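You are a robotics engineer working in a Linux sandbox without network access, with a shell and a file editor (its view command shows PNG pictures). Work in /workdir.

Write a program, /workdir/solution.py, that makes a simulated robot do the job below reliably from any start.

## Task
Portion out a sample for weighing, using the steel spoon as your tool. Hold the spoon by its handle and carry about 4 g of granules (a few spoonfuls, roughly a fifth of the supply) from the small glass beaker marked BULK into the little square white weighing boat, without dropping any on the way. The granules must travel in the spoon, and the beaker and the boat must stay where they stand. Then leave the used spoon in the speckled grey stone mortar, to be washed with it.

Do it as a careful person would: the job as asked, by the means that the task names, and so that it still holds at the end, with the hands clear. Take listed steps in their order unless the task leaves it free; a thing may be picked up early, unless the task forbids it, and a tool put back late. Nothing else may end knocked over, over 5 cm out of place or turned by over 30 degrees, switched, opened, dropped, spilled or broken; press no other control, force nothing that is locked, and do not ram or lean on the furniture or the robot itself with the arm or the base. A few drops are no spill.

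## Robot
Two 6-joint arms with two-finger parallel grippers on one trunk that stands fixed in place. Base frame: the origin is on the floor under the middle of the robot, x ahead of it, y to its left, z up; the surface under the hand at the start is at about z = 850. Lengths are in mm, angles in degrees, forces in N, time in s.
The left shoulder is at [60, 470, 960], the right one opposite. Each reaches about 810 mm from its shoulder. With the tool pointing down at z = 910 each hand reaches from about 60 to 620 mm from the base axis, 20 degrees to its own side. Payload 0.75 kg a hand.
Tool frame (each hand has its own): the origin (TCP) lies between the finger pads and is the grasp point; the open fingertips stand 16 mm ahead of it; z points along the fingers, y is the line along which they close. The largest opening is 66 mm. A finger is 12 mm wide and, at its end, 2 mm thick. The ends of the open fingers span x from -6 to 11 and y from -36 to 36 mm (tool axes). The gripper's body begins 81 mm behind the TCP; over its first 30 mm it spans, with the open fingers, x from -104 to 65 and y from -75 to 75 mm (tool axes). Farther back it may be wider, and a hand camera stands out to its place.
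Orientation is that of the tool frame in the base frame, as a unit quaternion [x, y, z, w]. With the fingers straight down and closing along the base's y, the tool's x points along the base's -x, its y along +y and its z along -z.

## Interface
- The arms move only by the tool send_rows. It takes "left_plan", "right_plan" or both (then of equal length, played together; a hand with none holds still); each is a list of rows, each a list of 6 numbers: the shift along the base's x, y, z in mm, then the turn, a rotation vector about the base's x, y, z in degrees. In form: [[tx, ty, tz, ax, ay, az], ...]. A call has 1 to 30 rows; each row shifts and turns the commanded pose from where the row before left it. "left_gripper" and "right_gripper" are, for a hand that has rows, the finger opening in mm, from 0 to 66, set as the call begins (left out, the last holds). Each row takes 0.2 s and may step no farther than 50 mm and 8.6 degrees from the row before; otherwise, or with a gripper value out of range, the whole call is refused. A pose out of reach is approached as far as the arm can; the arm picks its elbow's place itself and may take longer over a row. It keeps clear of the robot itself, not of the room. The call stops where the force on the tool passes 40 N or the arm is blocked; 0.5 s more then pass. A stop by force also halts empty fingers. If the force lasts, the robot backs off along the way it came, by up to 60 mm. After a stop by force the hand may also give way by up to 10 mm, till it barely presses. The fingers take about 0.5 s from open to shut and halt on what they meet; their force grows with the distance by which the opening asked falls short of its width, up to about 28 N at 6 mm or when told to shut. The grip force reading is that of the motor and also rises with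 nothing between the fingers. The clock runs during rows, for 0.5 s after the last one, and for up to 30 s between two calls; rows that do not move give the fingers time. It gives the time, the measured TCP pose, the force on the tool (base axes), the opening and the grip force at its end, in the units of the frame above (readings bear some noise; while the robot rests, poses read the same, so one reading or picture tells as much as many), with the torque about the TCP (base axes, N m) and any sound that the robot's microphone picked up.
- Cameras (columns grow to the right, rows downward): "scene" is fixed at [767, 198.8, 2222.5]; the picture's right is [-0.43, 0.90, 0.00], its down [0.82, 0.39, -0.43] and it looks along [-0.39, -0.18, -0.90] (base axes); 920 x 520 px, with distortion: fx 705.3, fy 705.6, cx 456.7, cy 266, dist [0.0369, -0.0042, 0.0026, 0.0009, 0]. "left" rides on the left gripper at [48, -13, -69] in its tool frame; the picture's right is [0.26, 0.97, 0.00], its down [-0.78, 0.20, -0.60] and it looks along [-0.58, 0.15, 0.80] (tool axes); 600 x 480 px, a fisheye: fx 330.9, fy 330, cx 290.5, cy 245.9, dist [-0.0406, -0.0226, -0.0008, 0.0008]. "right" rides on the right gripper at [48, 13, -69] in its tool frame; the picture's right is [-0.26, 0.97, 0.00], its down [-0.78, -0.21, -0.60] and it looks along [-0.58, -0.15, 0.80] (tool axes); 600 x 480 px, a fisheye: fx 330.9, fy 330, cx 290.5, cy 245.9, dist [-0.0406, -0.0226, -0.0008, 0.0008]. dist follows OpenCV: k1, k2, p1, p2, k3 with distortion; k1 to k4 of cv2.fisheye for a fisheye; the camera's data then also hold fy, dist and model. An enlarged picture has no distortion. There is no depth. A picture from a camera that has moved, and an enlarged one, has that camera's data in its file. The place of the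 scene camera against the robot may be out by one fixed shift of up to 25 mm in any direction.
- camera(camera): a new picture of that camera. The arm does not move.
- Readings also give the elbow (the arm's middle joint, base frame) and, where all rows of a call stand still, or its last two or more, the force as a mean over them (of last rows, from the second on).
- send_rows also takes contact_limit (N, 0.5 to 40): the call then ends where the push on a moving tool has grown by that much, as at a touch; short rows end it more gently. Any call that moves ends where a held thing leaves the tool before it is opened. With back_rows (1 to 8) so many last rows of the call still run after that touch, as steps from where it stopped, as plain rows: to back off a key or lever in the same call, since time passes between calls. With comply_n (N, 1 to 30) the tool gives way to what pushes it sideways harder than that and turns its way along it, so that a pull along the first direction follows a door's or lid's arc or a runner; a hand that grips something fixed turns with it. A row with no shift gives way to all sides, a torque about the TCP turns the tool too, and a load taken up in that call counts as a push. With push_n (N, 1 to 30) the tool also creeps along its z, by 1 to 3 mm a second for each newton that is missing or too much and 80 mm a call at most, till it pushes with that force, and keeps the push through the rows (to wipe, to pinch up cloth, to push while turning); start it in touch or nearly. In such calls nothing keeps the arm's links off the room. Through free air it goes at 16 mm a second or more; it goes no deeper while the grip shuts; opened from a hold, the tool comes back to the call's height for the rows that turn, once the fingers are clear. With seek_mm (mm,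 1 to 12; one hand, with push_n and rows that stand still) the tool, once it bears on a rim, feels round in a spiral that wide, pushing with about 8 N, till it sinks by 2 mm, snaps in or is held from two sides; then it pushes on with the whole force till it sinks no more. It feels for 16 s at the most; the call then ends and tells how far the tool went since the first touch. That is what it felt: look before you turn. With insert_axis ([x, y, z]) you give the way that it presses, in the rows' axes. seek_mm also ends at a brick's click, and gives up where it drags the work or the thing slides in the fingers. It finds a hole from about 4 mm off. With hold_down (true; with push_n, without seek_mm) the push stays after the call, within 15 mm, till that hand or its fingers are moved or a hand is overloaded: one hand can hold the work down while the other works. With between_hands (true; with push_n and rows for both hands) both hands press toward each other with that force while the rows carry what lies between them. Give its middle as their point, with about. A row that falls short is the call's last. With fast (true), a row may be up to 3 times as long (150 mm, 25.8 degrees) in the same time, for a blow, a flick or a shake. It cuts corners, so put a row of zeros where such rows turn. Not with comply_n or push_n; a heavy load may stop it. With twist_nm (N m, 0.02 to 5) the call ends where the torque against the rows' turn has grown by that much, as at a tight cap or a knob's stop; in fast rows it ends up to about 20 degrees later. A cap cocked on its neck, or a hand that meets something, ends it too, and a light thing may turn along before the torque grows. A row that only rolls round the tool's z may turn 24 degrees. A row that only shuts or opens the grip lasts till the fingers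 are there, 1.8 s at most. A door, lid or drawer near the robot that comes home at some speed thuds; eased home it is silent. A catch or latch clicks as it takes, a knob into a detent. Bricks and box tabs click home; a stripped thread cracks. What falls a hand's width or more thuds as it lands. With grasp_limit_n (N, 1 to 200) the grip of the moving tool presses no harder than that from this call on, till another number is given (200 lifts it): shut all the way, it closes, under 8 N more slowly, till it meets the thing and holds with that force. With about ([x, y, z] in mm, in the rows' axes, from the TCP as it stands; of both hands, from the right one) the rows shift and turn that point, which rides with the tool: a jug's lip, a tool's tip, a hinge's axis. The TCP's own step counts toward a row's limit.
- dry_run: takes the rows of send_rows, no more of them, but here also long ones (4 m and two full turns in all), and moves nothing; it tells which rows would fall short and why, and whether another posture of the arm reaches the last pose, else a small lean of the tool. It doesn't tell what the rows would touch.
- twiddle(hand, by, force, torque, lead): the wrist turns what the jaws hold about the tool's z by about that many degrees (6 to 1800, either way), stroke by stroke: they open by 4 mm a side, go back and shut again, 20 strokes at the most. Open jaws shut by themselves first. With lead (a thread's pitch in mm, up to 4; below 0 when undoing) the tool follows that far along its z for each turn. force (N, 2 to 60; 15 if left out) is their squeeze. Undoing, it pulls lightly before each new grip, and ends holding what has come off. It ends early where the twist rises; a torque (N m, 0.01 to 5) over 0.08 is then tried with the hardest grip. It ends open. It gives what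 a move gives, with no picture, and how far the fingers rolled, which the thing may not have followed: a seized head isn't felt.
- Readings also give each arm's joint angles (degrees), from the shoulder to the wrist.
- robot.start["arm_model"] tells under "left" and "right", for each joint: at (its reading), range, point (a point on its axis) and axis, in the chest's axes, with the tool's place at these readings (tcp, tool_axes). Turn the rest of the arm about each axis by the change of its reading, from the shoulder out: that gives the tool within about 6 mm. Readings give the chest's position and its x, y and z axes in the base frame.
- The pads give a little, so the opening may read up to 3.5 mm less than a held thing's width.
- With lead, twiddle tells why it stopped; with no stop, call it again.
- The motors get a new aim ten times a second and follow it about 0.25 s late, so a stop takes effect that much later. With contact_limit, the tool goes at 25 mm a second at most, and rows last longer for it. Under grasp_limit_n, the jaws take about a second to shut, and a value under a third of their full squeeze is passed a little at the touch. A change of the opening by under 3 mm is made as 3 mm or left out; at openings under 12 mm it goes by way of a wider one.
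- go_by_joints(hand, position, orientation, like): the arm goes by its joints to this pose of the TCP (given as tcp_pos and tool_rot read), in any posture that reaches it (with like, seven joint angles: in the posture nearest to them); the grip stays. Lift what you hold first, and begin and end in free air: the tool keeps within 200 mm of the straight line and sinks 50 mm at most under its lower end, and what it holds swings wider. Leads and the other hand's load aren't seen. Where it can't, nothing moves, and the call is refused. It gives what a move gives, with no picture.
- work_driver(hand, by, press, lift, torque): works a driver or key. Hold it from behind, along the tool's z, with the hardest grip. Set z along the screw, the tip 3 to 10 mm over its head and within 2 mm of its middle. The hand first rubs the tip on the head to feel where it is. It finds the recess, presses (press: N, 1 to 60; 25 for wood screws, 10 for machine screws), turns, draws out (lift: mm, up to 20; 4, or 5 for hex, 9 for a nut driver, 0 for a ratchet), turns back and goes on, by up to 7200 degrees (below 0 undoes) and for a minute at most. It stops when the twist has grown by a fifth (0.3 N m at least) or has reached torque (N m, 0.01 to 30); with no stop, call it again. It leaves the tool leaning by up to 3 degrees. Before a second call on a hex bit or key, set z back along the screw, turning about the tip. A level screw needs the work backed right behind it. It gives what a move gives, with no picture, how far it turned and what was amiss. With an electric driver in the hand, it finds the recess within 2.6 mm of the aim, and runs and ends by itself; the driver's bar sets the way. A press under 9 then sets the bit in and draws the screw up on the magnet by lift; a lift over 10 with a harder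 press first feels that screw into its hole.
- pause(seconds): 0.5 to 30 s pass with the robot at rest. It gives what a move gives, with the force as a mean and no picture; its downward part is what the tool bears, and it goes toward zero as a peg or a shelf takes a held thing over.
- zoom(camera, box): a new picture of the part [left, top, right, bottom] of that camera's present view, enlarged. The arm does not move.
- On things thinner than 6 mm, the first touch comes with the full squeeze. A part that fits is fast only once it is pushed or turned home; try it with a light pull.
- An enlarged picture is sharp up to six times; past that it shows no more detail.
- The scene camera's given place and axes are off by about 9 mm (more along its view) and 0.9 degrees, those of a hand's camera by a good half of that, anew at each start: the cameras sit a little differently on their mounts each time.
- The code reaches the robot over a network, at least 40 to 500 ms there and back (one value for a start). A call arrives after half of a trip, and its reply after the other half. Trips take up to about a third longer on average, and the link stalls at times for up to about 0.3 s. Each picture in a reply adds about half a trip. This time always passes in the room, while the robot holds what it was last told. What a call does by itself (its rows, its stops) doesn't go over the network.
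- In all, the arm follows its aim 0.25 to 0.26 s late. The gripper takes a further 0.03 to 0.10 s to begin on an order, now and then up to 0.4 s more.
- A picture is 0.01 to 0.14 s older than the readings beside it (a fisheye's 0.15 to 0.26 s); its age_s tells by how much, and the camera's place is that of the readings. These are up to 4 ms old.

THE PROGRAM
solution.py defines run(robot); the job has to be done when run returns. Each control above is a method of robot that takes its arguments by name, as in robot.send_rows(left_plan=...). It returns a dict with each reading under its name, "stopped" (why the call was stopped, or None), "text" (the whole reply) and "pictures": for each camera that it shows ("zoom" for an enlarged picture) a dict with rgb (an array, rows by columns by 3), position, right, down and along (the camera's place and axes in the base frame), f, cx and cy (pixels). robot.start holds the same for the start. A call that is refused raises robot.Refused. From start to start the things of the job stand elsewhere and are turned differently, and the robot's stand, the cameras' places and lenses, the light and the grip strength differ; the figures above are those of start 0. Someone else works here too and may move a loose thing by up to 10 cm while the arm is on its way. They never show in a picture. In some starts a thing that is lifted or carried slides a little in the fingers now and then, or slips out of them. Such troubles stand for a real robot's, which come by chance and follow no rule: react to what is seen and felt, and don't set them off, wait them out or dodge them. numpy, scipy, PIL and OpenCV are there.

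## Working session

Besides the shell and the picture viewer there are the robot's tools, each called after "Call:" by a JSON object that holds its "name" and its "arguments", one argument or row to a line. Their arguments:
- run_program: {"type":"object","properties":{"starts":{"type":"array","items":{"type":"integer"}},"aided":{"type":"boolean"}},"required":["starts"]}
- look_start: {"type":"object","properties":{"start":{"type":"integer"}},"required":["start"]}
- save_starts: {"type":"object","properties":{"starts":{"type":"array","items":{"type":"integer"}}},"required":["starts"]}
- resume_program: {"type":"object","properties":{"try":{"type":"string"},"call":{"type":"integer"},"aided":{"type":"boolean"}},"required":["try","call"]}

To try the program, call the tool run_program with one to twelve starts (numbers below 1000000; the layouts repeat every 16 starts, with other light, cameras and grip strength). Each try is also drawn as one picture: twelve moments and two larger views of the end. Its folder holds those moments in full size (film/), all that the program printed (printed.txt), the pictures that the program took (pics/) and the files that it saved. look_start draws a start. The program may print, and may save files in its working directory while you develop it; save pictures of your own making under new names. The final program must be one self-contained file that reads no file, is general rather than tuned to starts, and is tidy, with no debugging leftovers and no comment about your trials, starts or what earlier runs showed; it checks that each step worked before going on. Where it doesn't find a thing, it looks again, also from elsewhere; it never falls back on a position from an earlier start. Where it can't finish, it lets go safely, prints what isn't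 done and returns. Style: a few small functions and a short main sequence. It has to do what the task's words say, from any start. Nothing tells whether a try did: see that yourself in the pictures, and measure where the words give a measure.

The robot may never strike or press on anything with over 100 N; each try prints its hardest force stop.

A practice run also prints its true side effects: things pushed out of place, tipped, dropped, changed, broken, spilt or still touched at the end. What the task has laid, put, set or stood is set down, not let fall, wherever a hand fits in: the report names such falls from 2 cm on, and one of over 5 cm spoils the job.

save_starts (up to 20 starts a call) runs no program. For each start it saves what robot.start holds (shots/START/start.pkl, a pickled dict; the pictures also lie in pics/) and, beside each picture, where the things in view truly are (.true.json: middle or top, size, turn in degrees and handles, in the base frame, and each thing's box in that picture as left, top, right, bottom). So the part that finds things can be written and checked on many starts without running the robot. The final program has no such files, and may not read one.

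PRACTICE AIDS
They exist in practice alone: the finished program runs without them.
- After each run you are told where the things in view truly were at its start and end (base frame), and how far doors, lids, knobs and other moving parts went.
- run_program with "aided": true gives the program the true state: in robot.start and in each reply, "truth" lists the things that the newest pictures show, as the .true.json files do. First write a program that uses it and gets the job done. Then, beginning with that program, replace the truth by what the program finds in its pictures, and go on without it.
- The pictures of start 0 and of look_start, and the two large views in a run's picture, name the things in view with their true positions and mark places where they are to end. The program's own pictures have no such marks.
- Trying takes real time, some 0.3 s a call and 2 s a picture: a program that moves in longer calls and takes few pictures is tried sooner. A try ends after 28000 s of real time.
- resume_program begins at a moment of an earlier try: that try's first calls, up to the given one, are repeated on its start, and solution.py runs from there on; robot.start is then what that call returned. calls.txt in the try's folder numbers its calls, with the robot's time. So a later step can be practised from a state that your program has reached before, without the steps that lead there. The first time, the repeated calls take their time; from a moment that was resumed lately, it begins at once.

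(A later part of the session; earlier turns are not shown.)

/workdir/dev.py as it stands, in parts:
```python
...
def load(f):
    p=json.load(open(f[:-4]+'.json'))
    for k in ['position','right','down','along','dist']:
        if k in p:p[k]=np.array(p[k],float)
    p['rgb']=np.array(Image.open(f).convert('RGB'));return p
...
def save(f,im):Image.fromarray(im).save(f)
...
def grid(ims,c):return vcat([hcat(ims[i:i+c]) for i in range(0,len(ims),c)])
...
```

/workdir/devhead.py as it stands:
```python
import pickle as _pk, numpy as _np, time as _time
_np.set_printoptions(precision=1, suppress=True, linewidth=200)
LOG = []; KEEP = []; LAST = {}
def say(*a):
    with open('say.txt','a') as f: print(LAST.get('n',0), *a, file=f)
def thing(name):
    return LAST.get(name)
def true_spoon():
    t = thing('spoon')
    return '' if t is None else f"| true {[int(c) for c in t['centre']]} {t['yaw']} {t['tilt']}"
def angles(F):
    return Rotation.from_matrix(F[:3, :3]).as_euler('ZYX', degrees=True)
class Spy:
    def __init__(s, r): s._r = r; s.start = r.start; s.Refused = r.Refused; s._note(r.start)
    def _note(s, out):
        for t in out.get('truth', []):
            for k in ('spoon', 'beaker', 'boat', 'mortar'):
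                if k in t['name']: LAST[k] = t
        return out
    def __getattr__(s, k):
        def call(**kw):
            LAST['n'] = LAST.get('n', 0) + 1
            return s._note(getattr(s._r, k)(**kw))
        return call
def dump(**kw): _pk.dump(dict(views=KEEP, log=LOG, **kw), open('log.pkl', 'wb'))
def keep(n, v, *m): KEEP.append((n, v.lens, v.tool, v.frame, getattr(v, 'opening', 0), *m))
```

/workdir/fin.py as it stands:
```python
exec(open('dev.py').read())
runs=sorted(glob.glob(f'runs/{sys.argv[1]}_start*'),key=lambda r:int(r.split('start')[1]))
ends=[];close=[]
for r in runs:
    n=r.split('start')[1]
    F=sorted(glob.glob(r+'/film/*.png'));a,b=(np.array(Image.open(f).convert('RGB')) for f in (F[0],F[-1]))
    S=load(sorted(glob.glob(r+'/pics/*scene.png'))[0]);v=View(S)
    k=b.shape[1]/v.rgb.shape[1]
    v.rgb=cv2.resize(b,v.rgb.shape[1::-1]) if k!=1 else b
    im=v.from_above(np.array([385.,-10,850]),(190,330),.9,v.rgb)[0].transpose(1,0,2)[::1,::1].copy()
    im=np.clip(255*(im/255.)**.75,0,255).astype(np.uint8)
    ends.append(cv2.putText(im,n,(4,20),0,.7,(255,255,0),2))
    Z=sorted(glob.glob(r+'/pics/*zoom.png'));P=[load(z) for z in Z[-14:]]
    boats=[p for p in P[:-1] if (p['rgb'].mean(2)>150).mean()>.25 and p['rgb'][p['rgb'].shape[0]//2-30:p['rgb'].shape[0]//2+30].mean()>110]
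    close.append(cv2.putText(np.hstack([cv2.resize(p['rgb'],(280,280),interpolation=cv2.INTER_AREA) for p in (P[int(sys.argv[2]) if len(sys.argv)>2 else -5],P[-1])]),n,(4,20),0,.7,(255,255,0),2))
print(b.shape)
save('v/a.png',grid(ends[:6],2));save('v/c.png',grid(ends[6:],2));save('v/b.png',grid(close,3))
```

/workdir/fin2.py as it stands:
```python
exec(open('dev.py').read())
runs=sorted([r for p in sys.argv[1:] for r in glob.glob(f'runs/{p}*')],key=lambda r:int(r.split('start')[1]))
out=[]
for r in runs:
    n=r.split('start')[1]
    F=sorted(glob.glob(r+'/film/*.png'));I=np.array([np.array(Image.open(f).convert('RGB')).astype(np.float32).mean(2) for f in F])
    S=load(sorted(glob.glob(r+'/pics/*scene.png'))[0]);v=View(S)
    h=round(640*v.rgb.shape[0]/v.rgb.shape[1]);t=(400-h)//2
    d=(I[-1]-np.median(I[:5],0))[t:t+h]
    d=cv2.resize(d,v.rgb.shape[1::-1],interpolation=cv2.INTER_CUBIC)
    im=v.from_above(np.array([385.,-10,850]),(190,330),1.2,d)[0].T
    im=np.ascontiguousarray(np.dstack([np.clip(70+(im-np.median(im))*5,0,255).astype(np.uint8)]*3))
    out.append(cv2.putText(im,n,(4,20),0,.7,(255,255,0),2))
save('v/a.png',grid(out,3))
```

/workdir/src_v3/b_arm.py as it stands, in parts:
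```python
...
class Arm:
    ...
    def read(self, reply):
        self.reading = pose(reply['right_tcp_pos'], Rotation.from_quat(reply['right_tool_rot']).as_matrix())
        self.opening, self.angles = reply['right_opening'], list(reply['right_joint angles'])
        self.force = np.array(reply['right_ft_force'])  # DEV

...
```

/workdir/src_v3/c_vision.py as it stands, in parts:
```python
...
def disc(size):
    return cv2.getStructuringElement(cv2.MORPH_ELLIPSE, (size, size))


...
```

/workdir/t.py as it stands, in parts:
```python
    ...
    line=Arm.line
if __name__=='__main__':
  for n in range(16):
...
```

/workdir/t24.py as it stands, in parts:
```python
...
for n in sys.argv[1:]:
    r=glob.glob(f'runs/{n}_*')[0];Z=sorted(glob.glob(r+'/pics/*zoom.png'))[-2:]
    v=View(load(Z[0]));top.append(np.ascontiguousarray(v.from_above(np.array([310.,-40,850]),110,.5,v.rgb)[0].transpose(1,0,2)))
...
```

Call:
{"name": "run_program", "arguments": {
  "starts": [220,221,222,223,224,225,226,227,228,229,230,234]
}}

```text
start 220: the program ran to its end; ended at 510 s after 239 calls; force stops 0; side effects: none; picture: runs/080_start220/film.png
truly, at the start (base frame, mm): sampling spoon middle [381.0, -347.0, 857.0], turned 167.0 degrees; beaker middle [331.0, -251.0, 886.0], turned -83.0 degrees; weighing boat middle [379.0, -38.0, 858.0], turned -69.0 degrees; mortar middle [410.0, 92.0, 895.0], turned 1.0 degrees; blister pouch middle [578.0, 520.0, 854.0], turned -96.0 degrees; bench towel middle [371.0, 698.0, 851.0], its own corners [[250.0, 849.0, 852.0], [258.0, 551.0, 852.0], [482.0, 552.0, 851.0], [473.0, 849.0, 851.0]], 100% lying open; blister pouch middle [578.0, 630.0, 854.0], turned -91.0 degrees; granulate jar cap middle [548.0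, -500.0, 927.0], turned -96.0 degrees; granulate jar middle [548.0, -500.0, 891.0], turned -96.0 degrees; blister pouch middle [578.0, 740.0, 854.0], turned -86.0 degrees; test sieve middle [667.0, -270.0, 867.0], turned -90.0 degrees
truly, at the end (base frame, mm): sampling spoon middle [426.0, 72.0, 922.0], turned 124.0 degrees; beaker middle [328.0, -247.0, 886.0], turned -82.0 degrees; weighing boat middle [379.0, -39.0, 858.0], turned -68.0 degrees; mortar middle [410.0, 92.0, 895.0], turned 1.0 degrees; bench towel middle [371.0, 698.0, 851.0], its own corners [[250.0, 849.0, 852.0], [258.0, 551.0, 852.0], [482.0, 552.0, 851.0], [473.0, 849.0, 851.0]], 100% lying open; granulate jar cap middle [549.0, -501.0, 927.0], turned -96.0 degrees; blister pouch middle [578.0, 520.0, 854.0], turned -96.0 degrees; blister pouch middle [578.0, 630.0, 854.0], turned -91.0 degrees; granulate jar middle [549.0, -501.0, 891.0], turned -96.0 degrees; release card middle [518.0, -720.0, 851.0], turned -86.0 degrees; blister pouch middle [578.0, 740.0, 854.0], turned -86.0 degrees
truly, parts that move: prep bench fourth drawer slides from 0 (shut) to 380 (open) mm: 0 at the start, 0 to 0 on the way, 0 at the end
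the boat holds about 0.0 g
the boat holds about 1.5 g
the boat holds about 2.5 g
the boat holds about 2.9 g
the boat holds about 3.4 g
the boat holds about 3.9 g

start 221: the program ran to its end; ended at 365 s after 188 calls; force stops 0; side effects: none; picture: runs/080_start221/film.png
truly, at the start (base frame, mm): sampling spoon middle [314.0, -372.0, 857.0], turned -3.0 degrees; beaker middle [385.0, -235.0, 886.0], turned -160.0 degrees; weighing boat middle [348.0, -4.0, 858.0], turned -105.0 degrees; mortar middle [320.0, 231.0, 895.0], turned -139.0 degrees; blister pouch middle [578.0, 520.0, 854.0], turned -96.0 degrees; bench towel middle [371.0, 698.0, 851.0], its own corners [[250.0, 849.0, 852.0], [258.0, 551.0, 852.0], [482.0, 552.0, 851.0], [473.0, 849.0, 851.0]], 100% lying open; blister pouch middle [578.0, 630.0, 854.0], turned -91.0 degrees; granulate jar cap middle [548.0, -500.0, 927.0], turned -96.0 degrees; granulate jar middle [548.0, -500.0, 891.0], turned -96.0 degrees; blister pouch middle [578.0, 740.0, 854.0], turned -86.0 degrees; test sieve middle [668.0, -270.0, 867.0], turned -90.0 degrees
truly, at the end (base frame, mm): sampling spoon middle [341.0, 203.0, 926.0], turned 123.0 degrees; beaker middle [380.0, -232.0, 886.0], turned -156.0 degrees; weighing boat middle [348.0, -4.0, 858.0], turned -105.0 degrees; mortar middle [320.0, 231.0, 895.0], turned -139.0 degrees; bench towel middle [371.0, 698.0, 851.0], its own corners [[250.0, 849.0, 852.0], [258.0, 551.0, 852.0], [482.0, 552.0, 851.0], [473.0, 849.0, 851.0]], 100% lying open; granulate jar cap middle [548.0, -500.0, 927.0], turned -96.0 degrees; blister pouch middle [578.0, 520.0, 854.0], turned -96.0 degrees; blister pouch middle [578.0, 630.0, 854.0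], turned -91.0 degrees; granulate jar middle [548.0, -500.0, 891.0], turned -96.0 degrees; release card middle [518.0, -720.0, 851.0], turned -86.0 degrees; blister pouch middle [578.0, 740.0, 854.0], turned -86.0 degrees
truly, parts that move: prep bench fourth drawer slides from 0 (shut) to 380 (open) mm: 0 at the start, 0 to 0 on the way, 0 at the end; prep bench third top drawer slides from 0 (shut) to 380 (open) mm: 0 at the start, 0 to 0 on the way, 0 at the end; prep bench fifth drawer slides from 0 (shut) to 380 (open) mm: 0 at the start, 0 to 0 on the way, 0 at the end
the boat holds about 0.0 g
the boat holds about 1.8 g
the boat holds about 2.6 g
the boat holds about 4.1 g

start 222: the program ran to its end; ended at 506 s after 247 calls; force stops 0; side effects: none; picture: runs/080_start222/film.png
truly, at the start (base frame, mm): sampling spoon middle [391.0, -313.0, 857.0], turned 135.0 degrees; beaker middle [251.0, -85.0, 886.0], turned 162.0 degrees; weighing boat middle [361.0, -31.0, 858.0], turned 33.0 degrees; mortar middle [275.0, 129.0, 895.0], turned 74.0 degrees; granulate jar cap middle [498.0, -450.0, 927.0], turned -96.0 degrees; granulate jar middle [498.0, -450.0, 891.0], turned -96.0 degrees; funnel middle [648.0, 80.0, 912.0], turned -90.0 degrees; test sieve middle [648.0, -220.0, 867.0], turned -90.0 degrees; test sieve middle [648.0, -90.0, 867.0], turned -90.0 degrees
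truly, at the end (base frame, mm): sampling spoon middle [296.0, 113.0, 923.0], turned 135.0 degrees; beaker middle [249.0, -82.0, 886.0], turned 162.0 degrees; weighing boat middle [362.0, -32.0, 858.0], turned 33.0 degrees; mortar middle [275.0, 129.0, 895.0], turned 74.0 degrees; bench towel middle [321.0, 748.0, 851.0], its own corners [[200.0, 899.0, 852.0], [208.0, 601.0, 852.0], [432.0, 602.0, 851.0], [423.0, 899.0, 851.0]], 100% lying open; granulate jar cap middle [498.0, -450.0, 927.0], turned -96.0 degrees; blister pouch middle [528.0, 570.0, 854.0], turned -96.0 degrees; granulate jar middle [498.0, -450.0, 891.0], turned -96.0 degrees; blister pouch middle [528.0, 680.0, 854.0], turned -91.0 degrees; release card middle [468.0, -670.0, 851.0], turned -86.0 degrees; blister pouch middle [528.0, 790.0, 854.0], turned -86.0 degrees; marker pen middle [368.0, -870.0, 859.0], turned -60.0 degrees
truly, parts that move: prep bench fourth drawer slides from 0 (shut) to 380 (open) mm: 0 at the start, 0 to 0 on the way, 0 at the end; prep bench third top drawer slides from 0 (shut) to 380 (open) mm: 0 at the start, 0 to 0 on the way, 0 at the end
the boat holds about 0.0 g
the boat holds about 1.7 g
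the boat holds about 2.4 g
the boat holds about 3.1 g
the boat holds about 3.6 g
the boat holds about 4.4 g

start 223: the program ran to its end; ended at 565 s after 289 calls; force stops 0; side effects: none; picture: runs/080_start223/film.png
truly, at the start (base frame, mm): sampling spoon middle [351.0, -250.0, 857.0], turned -100.0 degrees; beaker middle [365.0, -127.0, 886.0], turned 75.0 degrees; weighing boat middle [481.0, 36.0, 858.0], turned 80.0 degrees; mortar middle [374.0, 175.0, 895.0], turned 99.0 degrees; granulate jar cap middle [598.0, -450.0, 927.0], turned -96.0 degrees
truly, at the end (base frame, mm): sampling spoon middle [391.0, 152.0, 923.0], turned 112.0 degrees; beaker middle [364.0, -124.0, 886.0], turned 75.0 degrees; weighing boat middle [481.0, 34.0, 858.0], turned 78.0 degrees; mortar middle [374.0, 175.0, 895.0], turned 99.0 degrees; bench towel middle [421.0, 748.0, 851.0], its own corners [[300.0, 899.0, 852.0], [308.0, 601.0, 852.0], [532.0, 602.0, 851.0], [523.0, 899.0, 851.0]], 100% lying open; granulate jar cap middle [598.0, -450.0, 927.0], turned -96.0 degrees; blister pouch middle [628.0, 570.0, 854.0], turned -96.0 degrees; release card middle [568.0, -670.0, 851.0], turned -86.0 degrees; granulate jar middle [598.0, -450.0, 891.0], turned -96.0 degrees; blister pouch middle [628.0, 680.0, 854.0], turned -91.0 degrees
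truly, parts that move: prep bench fourth drawer slides from 0 (shut) to 380 (open) mm: 0 at the start, 0 to 0 on the way, 0 at the end; prep bench third top drawer slides from 0 (shut) to 380 (open) mm: 0 at the start, 0 to 0 on the way, 0 at the end; prep bench fifth drawer slides from 0 (shut) to 380 (open) mm: 0 at the start, 0 to 0 on the way, 0 at the end
the boat holds about 0.0 g
the boat holds about 1.1 g
the boat holds about 1.9 g
the boat holds about 2.4 g
the boat holds about 3.2 g
the boat holds about 3.5 g
the boat holds about 4.2 g

start 224: the program ran to its end; ended at 507 s after 233 calls; force stops 0; side effects: none; picture: runs/080_start224/film.png
truly, at the start (base frame, mm): sampling spoon middle [358.0, -390.0, 857.0], turned 176.0 degrees; beaker middle [429.0, -215.0, 886.0], turned -27.0 degrees; weighing boat middle [374.0, -35.0, 858.0], turned 178.0 degrees; mortar middle [368.0, 181.0, 895.0], turned -114.0 degrees; blister pouch middle [578.0, 520.0, 854.0], turned -96.0 degrees; bench towel middle [371.0, 698.0, 851.0], its own corners [[250.0, 849.0, 852.0], [258.0, 551.0, 852.0], [482.0, 552.0, 851.0], [473.0, 849.0, 851.0]], 100% lying open; blister pouch middle [578.0, 630.0, 854.0], turned -91.0 degrees; blister pouch middle [578.0, 740.0, 854.0], turned -86.0 degrees; granulate jar cap middle [548.0, -500.0, 927.0], turned -96.0 degrees
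truly, at the end (base frame, mm): sampling spoon middle [389.0, 151.0, 927.0], turned 126.0 degrees; beaker middle [427.0, -208.0, 886.0], turned -30.0 degrees; weighing boat middle [374.0, -35.0, 858.0], turned 178.0 degrees; mortar middle [368.0, 181.0, 895.0], turned -114.0 degrees; bench towel middle [371.0, 698.0, 851.0], its own corners [[250.0, 849.0, 852.0], [258.0, 551.0, 852.0], [482.0, 552.0, 851.0], [473.0, 849.0, 851.0]], 100% lying open; blister pouch middle [578.0, 520.0, 854.0], turned -96.0 degrees; blister pouch middle [578.0, 630.0, 854.0], turned -91.0 degrees; release card middle [518.0, -720.0, 851.0], turned -86.0 degrees; blister pouch middle [578.0, 740.0, 854.0], turned -86.0 degrees
truly, parts that move: prep bench fourth drawer slides from 0 (shut) to 380 (open) mm: 0 at the start, 0 to 0 on the way, 0 at the end; prep bench third top drawer slides from 0 (shut) to 380 (open) mm: 0 at the start, 0 to 0 on the way, 0 at the end
the boat holds about 0.0 g
the boat holds about 1.1 g
the boat holds about 2.3 g
the boat holds about 3.1 g
the boat holds about 3.3 g
the boat holds about 3.8 g

start 225: the program ran to its end; ended at 435 s after 195 calls; force stops 0; side effects: none; picture: runs/080_start225/film.png
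truly, at the start (base frame, mm): sampling spoon middle [345.0, -227.0, 857.0], turned -76.0 degrees; beaker middle [406.0, -67.0, 886.0], turned -26.0 degrees; weighing boat middle [291.0, 24.0, 858.0], turned -179.0 degrees; mortar middle [310.0, 231.0, 895.0], turned -164.0 degrees; granulate jar cap middle [548.0, -400.0, 927.0], turned -96.0 degrees
truly, at the end (base frame, mm): sampling spoon middle [329.0, 201.0, 926.0], turned 120.0 degrees; beaker middle [401.0, -63.0, 886.0], turned -23.0 degrees; weighing boat middle [291.0, 24.0, 858.0], turned -179.0 degrees; mortar middle [310.0, 231.0, 895.0], turned -164.0 degrees; bench towel middle [371.0, 798.0, 851.0], its own corners [[250.0, 949.0, 852.0], [259.0, 651.0, 852.0], [482.0, 652.0, 851.0], [474.0, 948.0, 851.0]], 100% lying open; blister pouch middle [579.0, 620.0, 854.0], turned -96.0 degrees; granulate jar cap middle [548.0, -400.0, 927.0], turned -96.0 degrees; release card middle [518.0, -620.0, 851.0], turned -86.0 degrees; granulate jar middle [548.0, -400.0, 891.0], turned -96.0 degrees; blister pouch middle [579.0, 730.0, 854.0], turned -91.0 degrees
truly, parts that move: prep bench fourth drawer slides from 0 (shut) to 380 (open) mm: 0 at the start, 0 to 0 on the way, 0 at the end
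the boat holds about 0.0 g
the boat holds about 1.7 g
the boat holds about 2.5 g
the boat holds about 3.1 g
the boat holds about 3.8 g

start 226: the program ran to its end; ended at 489 s after 233 calls; force stops 0; side effects: none; picture: runs/080_start226/film.png
truly, at the start (base frame, mm): sampling spoon middle [407.0, -250.0, 857.0], turned -123.0 degrees; beaker middle [244.0, -156.0, 886.0], turned -32.0 degrees; weighing boat middle [387.0, -2.0, 858.0], turned 160.0 degrees; mortar middle [267.0, 246.0, 895.0], turned -171.0 degrees; granulate jar cap middle [498.0, -450.0, 927.0], turned -96.0 degrees
truly, at the end (base frame, mm): sampling spoon middle [290.0, 230.0, 923.0], turned 139.0 degrees; beaker middle [244.0, -157.0, 886.0], turned -33.0 degrees; weighing boat middle [387.0, -2.0, 858.0], turned 160.0 degrees; mortar middle [267.0, 246.0, 895.0], turned -171.0 degrees; granulate jar cap middle [498.0, -450.0, 927.0], turned -96.0 degrees; bench towel middle [321.0, 748.0, 851.0], its own corners [[200.0, 899.0, 852.0], [209.0, 601.0, 852.0], [432.0, 602.0, 851.0], [424.0, 898.0, 851.0]], 100% lying open; blister pouch middle [529.0, 570.0, 854.0], turned -96.0 degrees; granulate jar middle [498.0, -450.0, 891.0], turned -96.0 degrees; release card middle [468.0, -670.0, 851.0], turned -86.0 degrees; blister pouch middle [529.0, 680.0, 854.0], turned -91.0 degrees; blister pouch middle [529.0, 790.0, 854.0], turned -86.0 degrees; marker pen middle [368.0, -870.0, 859.0], turned -60.0 degrees
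truly, parts that move: prep bench fourth drawer slides from 0 (shut) to 380 (open) mm: 0 at the start, 0 to 0 on the way, 0 at the end
the boat holds about 0.0 g
the boat holds about 1.4 g
the boat holds about 1.9 g
the boat holds about 2.7 g
the boat holds about 3.5 g
the boat holds about 3.9 g

start 227: the program ran to its end; ended at 453 s after 192 calls; force stops 1, the hardest at 40 N; side effects: none; picture: runs/080_start227/film.png
truly, at the start (base frame, mm): sampling spoon middle [282.0, -270.0, 857.0], turned 113.0 degrees; beaker middle [294.0, -87.0, 886.0], turned -141.0 degrees; weighing boat middle [404.0, 27.0, 858.0], turned -18.0 degrees; mortar middle [413.0, 256.0, 895.0], turned -80.0 degrees; granulate jar cap middle [548.0, -350.0, 927.0], turned -96.0 degrees; granulate jar middle [548.0, -350.0, 891.0], turned -96.0 degrees
truly, at the end (base frame, mm): sampling spoon middle [418.0, 214.0, 930.0], turned 88.0 degrees; beaker middle [290.0, -81.0, 886.0], turned -142.0 degrees; weighing boat middle [404.0, 27.0, 858.0], turned -18.0 degrees; mortar middle [413.0, 256.0, 895.0], turned -80.0 degrees; marker pen middle [418.0, -770.0, 859.0], turned -60.0 degrees; release card middle [518.0, -570.0, 851.0], turned -86.0 degrees; blister pouch middle [579.0, 670.0, 854.0], turned -96.0 degrees; bench towel middle [371.0, 848.0, 851.0], its own corners [[250.0, 999.0, 852.0], [259.0, 701.0, 852.0], [482.0, 702.0, 851.0], [474.0, 998.0, 851.0]], 100% lying open; granulate jar cap middle [548.0, -350.0, 927.0], turned -96.0 degrees; blister pouch middle [579.0, 780.0, 854.0], turned -91.0 degrees; granulate jar middle [548.0, -350.0, 891.0], turned -96.0 degrees
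the boat holds about 0.0 g
the boat holds about 0.9 g
the boat holds about 1.9 g
the boat holds about 2.9 g
the boat holds about 3.7 g

start 228: the program ran to its end; ended at 543 s after 256 calls; force stops 0; side effects: none; picture: runs/080_start228/film.png
truly, at the start (base frame, mm): sampling spoon middle [353.0, -270.0, 857.0], turned -110.0 degrees; beaker middle [398.0, -120.0, 886.0], turned 49.0 degrees; weighing boat middle [431.0, 67.0, 858.0], turned 102.0 degrees; mortar middle [353.0, 249.0, 895.0], turned 60.0 degrees; granulate jar cap middle [548.0, -350.0, 927.0], turned -96.0 degrees; granulate jar middle [548.0, -350.0, 891.0], turned -96.0 degrees
truly, at the end (base frame, mm): sampling spoon middle [339.0, 210.0, 930.0], turned 62.0 degrees; beaker middle [397.0, -118.0, 886.0], turned 48.0 degrees; weighing boat middle [431.0, 66.0, 858.0], turned 102.0 degrees; mortar middle [353.0, 249.0, 895.0], turned 60.0 degrees; marker pen middle [418.0, -770.0, 859.0], turned -60.0 degrees; release card middle [518.0, -570.0, 851.0], turned -86.0 degrees; blister pouch middle [578.0, 670.0, 854.0], turned -96.0 degrees; bench towel middle [371.0, 848.0, 851.0], its own corners [[250.0, 999.0, 852.0], [258.0, 701.0, 852.0], [482.0, 702.0, 851.0], [473.0, 999.0, 851.0]], 100% lying open; granulate jar cap middle [548.0, -350.0, 927.0], turned -96.0 degrees; granulate jar middle [548.0, -350.0, 891.0], turned -96.0 degrees; blister pouch middle [578.0, 780.0, 854.0], turned -91.0 degrees
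truly, parts that move: prep bench fourth drawer slides from 0 (shut) to 380 (open) mm: 0 at the start, 0 to 0 on the way, 0 at the end
the boat holds about 0.0 g
the boat holds about 1.3 g
the boat holds about 1.9 g
the boat holds about 2.7 g
the boat holds about 3.4 g
the boat holds about 4.2 g

start 229: the program ran to its end; ended at 358 s after 169 calls; force stops 0; side effects: none; picture: runs/080_start229/film.png
truly, at the start (base frame, mm): sampling spoon middle [394.0, -388.0, 857.0], turned -53.0 degrees; beaker middle [455.0, -244.0, 886.0], turned -120.0 degrees; weighing boat middle [342.0, -161.0, 858.0], turned -73.0 degrees; mortar middle [428.0, 158.0, 895.0], turned 131.0 degrees; granulate jar cap middle [548.0, -500.0, 927.0], turned -96.0 degrees; blister pouch middle [579.0, 520.0, 854.0], turned -96.0 degrees; granulate jar middle [548.0, -500.0, 891.0], turned -96.0 degrees; bench towel middle [371.0, 698.0, 851.0], its own corners [[250.0, 849.0, 852.0], [259.0, 551.0, 852.0], [482.0, 552.0, 851.0], [474.0, 848.0, 851.0]], 100% lying open; blister pouch middle [579.0, 630.0, 854.0], turned -91.0 degrees; blister pouch middle [579.0, 740.0, 854.0], turned -86.0 degrees; test sieve middle [728.0, -374.0, 867.0], turned -90.0 degrees
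truly, at the end (base frame, mm): sampling spoon middle [444.0, 135.0, 923.0], turned 112.0 degrees; beaker middle [456.0, -247.0, 886.0], turned -120.0 degrees; weighing boat middle [342.0, -161.0, 858.0], turned -73.0 degrees; mortar middle [428.0, 158.0, 895.0], turned 131.0 degrees; bench towel middle [371.0, 698.0, 851.0], its own corners [[250.0, 849.0, 852.0], [259.0, 551.0, 852.0], [482.0, 552.0, 851.0], [474.0, 848.0, 851.0]], 100% lying open; granulate jar cap middle [548.0, -500.0, 927.0], turned -96.0 degrees; granulate jar middle [548.0, -500.0, 891.0], turned -96.0 degrees; blister pouch middle [579.0, 520.0, 854.0], turned -96.0 degrees; blister pouch middle [579.0, 630.0, 854.0], turned -91.0 degrees; release card middle [518.0, -720.0, 851.0], turned -86.0 degrees; blister pouch middle [579.0, 740.0, 854.0], turned -86.0 degrees
the boat holds about 0.0 g
the boat holds about 1.2 g
the boat holds about 2.4 g
the boat holds about 3.9 g

start 230: the program ran to its end; ended at 383 s after 203 calls; force stops 0; side effects: none; picture: runs/080_start230/film.png
truly, at the start (base frame, mm): sampling spoon middle [323.0, -188.0, 857.0], turned -88.0 degrees; beaker middle [430.0, -141.0, 886.0], turned -179.0 degrees; weighing boat middle [341.0, -57.0, 858.0], turned 114.0 degrees; mortar middle [375.0, 126.0, 895.0], turned 1.0 degrees; granulate jar cap middle [548.0, -450.0, 927.0], turned -96.0 degrees; granulate jar middle [548.0, -450.0, 891.0], turned -96.0 degrees
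truly, at the end (base frame, mm): sampling spoon middle [387.0, 101.0, 923.0], turned 104.0 degrees; beaker middle [428.0, -130.0, 886.0], turned 178.0 degrees; weighing boat middle [341.0, -57.0, 858.0], turned 114.0 degrees; mortar middle [375.0, 126.0, 895.0], turned 1.0 degrees; bench towel middle [371.0, 748.0, 851.0], its own corners [[250.0, 899.0, 852.0], [259.0, 601.0, 852.0], [482.0, 602.0, 851.0], [474.0, 898.0, 851.0]], 100% lying open; granulate jar cap middle [548.0, -450.0, 927.0], turned -96.0 degrees; blister pouch middle [579.0, 570.0, 854.0], turned -96.0 degrees; granulate jar middle [548.0, -450.0, 891.0], turned -96.0 degrees; release card middle [518.0, -670.0, 851.0], turned -86.0 degrees; blister pouch middle [579.0, 680.0, 854.0], turned -91.0 degrees
the boat holds about 0.0 g
the boat holds about 1.1 g
the boat holds about 2.6 g
the boat holds about 3.8 g
stow: the mortar was not at its place

start 234: the program ran to its end; ended at 345 s after 176 calls; force stops 0; side effects: none; picture: runs/080_start234/film.png
truly, at the start (base frame, mm): sampling spoon middle [373.0, -271.0, 857.0], turned 117.0 degrees; beaker middle [320.0, -94.0, 886.0], turned 47.0 degrees; weighing boat middle [420.0, -50.0, 858.0], turned -59.0 degrees; mortar middle [440.0, 225.0, 895.0], turned -55.0 degrees
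truly, at the end (base frame, mm): sampling spoon middle [417.0, 192.0, 932.0], turned 56.0 degrees; beaker middle [316.0, -88.0, 886.0], turned 46.0 degrees; weighing boat middle [420.0, -51.0, 858.0], turned -58.0 degrees; mortar middle [440.0, 225.0, 895.0], turned -54.0 degrees; bench towel middle [371.0, 748.0, 851.0], its own corners [[250.0, 899.0, 852.0], [258.0, 601.0, 852.0], [482.0, 602.0, 851.0], [473.0, 899.0, 851.0]], 100% lying open; granulate jar cap middle [548.0, -450.0, 927.0], turned -96.0 degrees; blister pouch middle [578.0, 570.0, 854.0], turned -96.0 degrees; granulate jar middle [548.0, -450.0, 891.0], turned -96.0 degrees; release card middle [518.0, -670.0, 851.0], turned -86.0 degrees
truly, parts that move: prep bench fourth drawer slides from 0 (shut) to 380 (open) mm: 0 at the start, 0 to 0 on the way, 0 at the end
the boat holds about 0.0 g
the boat holds about 1.5 g
the boat holds about 3.0 g
the boat holds about 3.9 g
stow: the mortar was not at its place
```

```bash
cd /workdir && python fin.py 080 >/dev/null && python fin2.py 080
```

```text
(no output)
```

View /workdir/v/a.png

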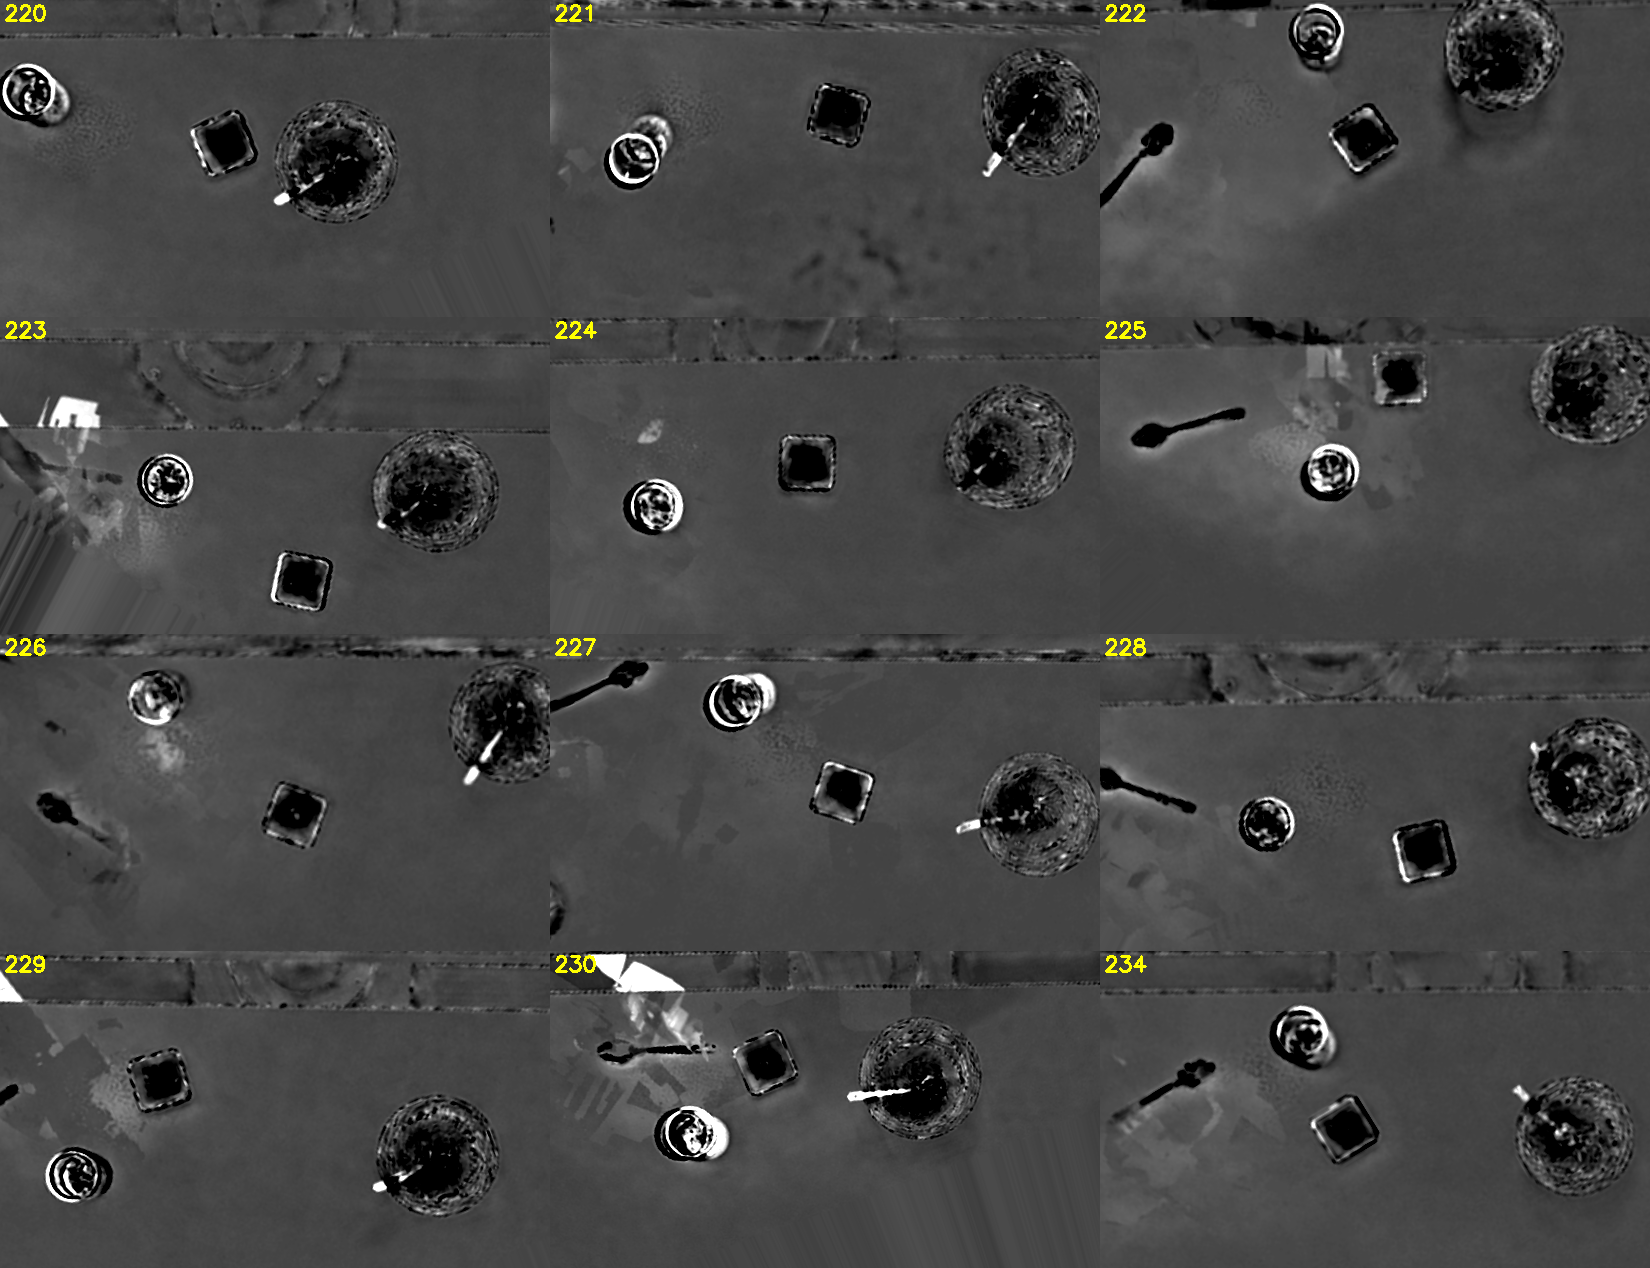

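View /workdir/v/b.png

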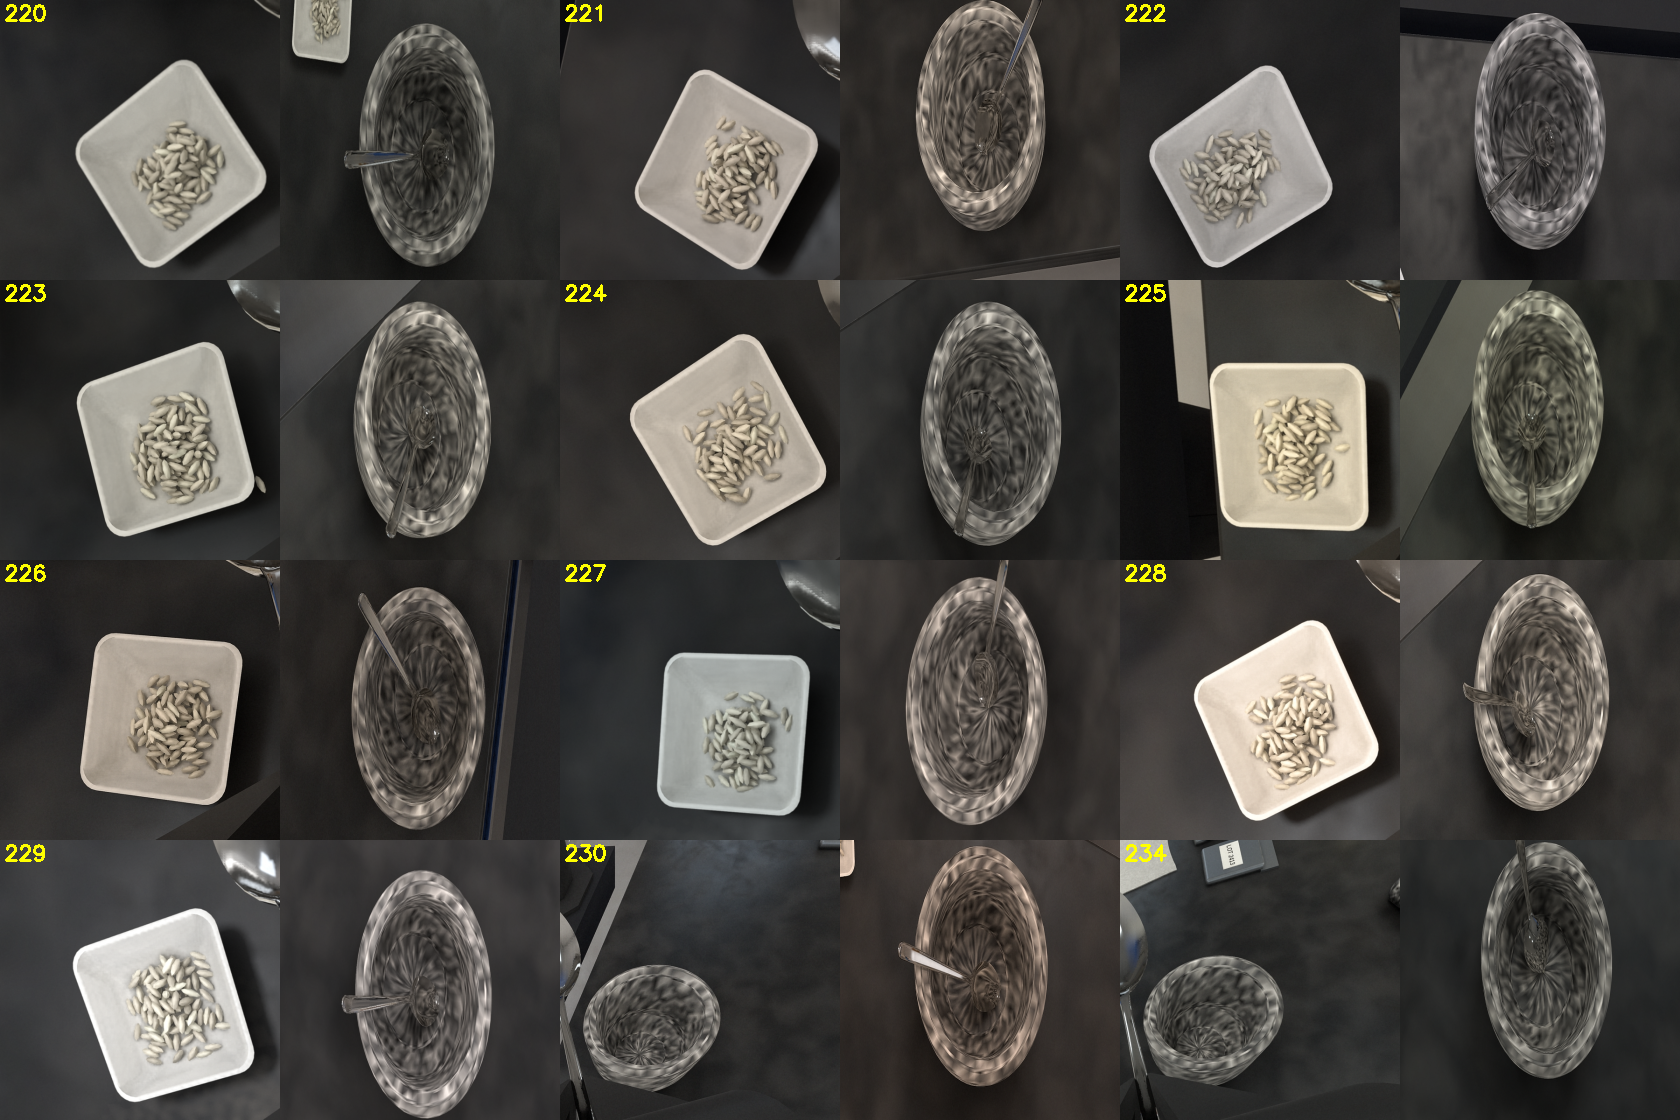

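```bash
cd /workdir && cat > fin4.py <<'E'
exec(open('dev.py').read())
def boat_pics(r):
    out=[]
    for f in sorted(glob.glob(r+'/pics/*zoom.png')):
        p=load(f)
        if p['position'][2]>1500:continue
        g=cv2.GaussianBlur(p['rgb'].mean(2).astype(np.float32),(0,0),1);m=(g>max(105,np.median(g)*1.6 if np.median(g)<80 else 105)).astype(np.uint8)
        m=cv2.morphologyEx(m,cv2.MORPH_CLOSE,disc(15));m=cv2.morphologyEx(m,cv2.MORPH_OPEN,disc(41))
        C=cv2.findContours(m,cv2.RETR_EXTERNAL,cv2.CHAIN_APPROX_SIMPLE)[0]
        for c in C:
            (_, (w,h), _)=cv2.minAreaRect(c);A=cv2.contourArea(c)
            if A>.2*m.size and A>.88*w*h and .75<w/h<1.33:out.append((os.path.basename(f)[:3],p,c))
    return out
if __name__=='__main__':
  runs=sorted([r for p in sys.argv[1:] for r in glob.glob(f'runs/{p}*')],key=lambda r:int(r.split('start')[1]));ims=[]
  for r in runs:
    B=boat_pics(r)
    for n,p,c in (B[-3:] if len(runs)>1 else B):
        im=np.clip(255*(p['rgb']/255.)**.7,0,255).astype(np.uint8)
        ims.append(cv2.putText(cv2.resize(im,(180,180),interpolation=cv2.INTER_AREA),r.split('start')[1]+' '+n,(2,12),0,.45,(255,255,0)))
  save('v/a.png',grid(ims,9))
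E
python fin4.py 080 073; cp v/a.png v/b.png; python fin4.py 080_start223
```

```text
(no output)
```

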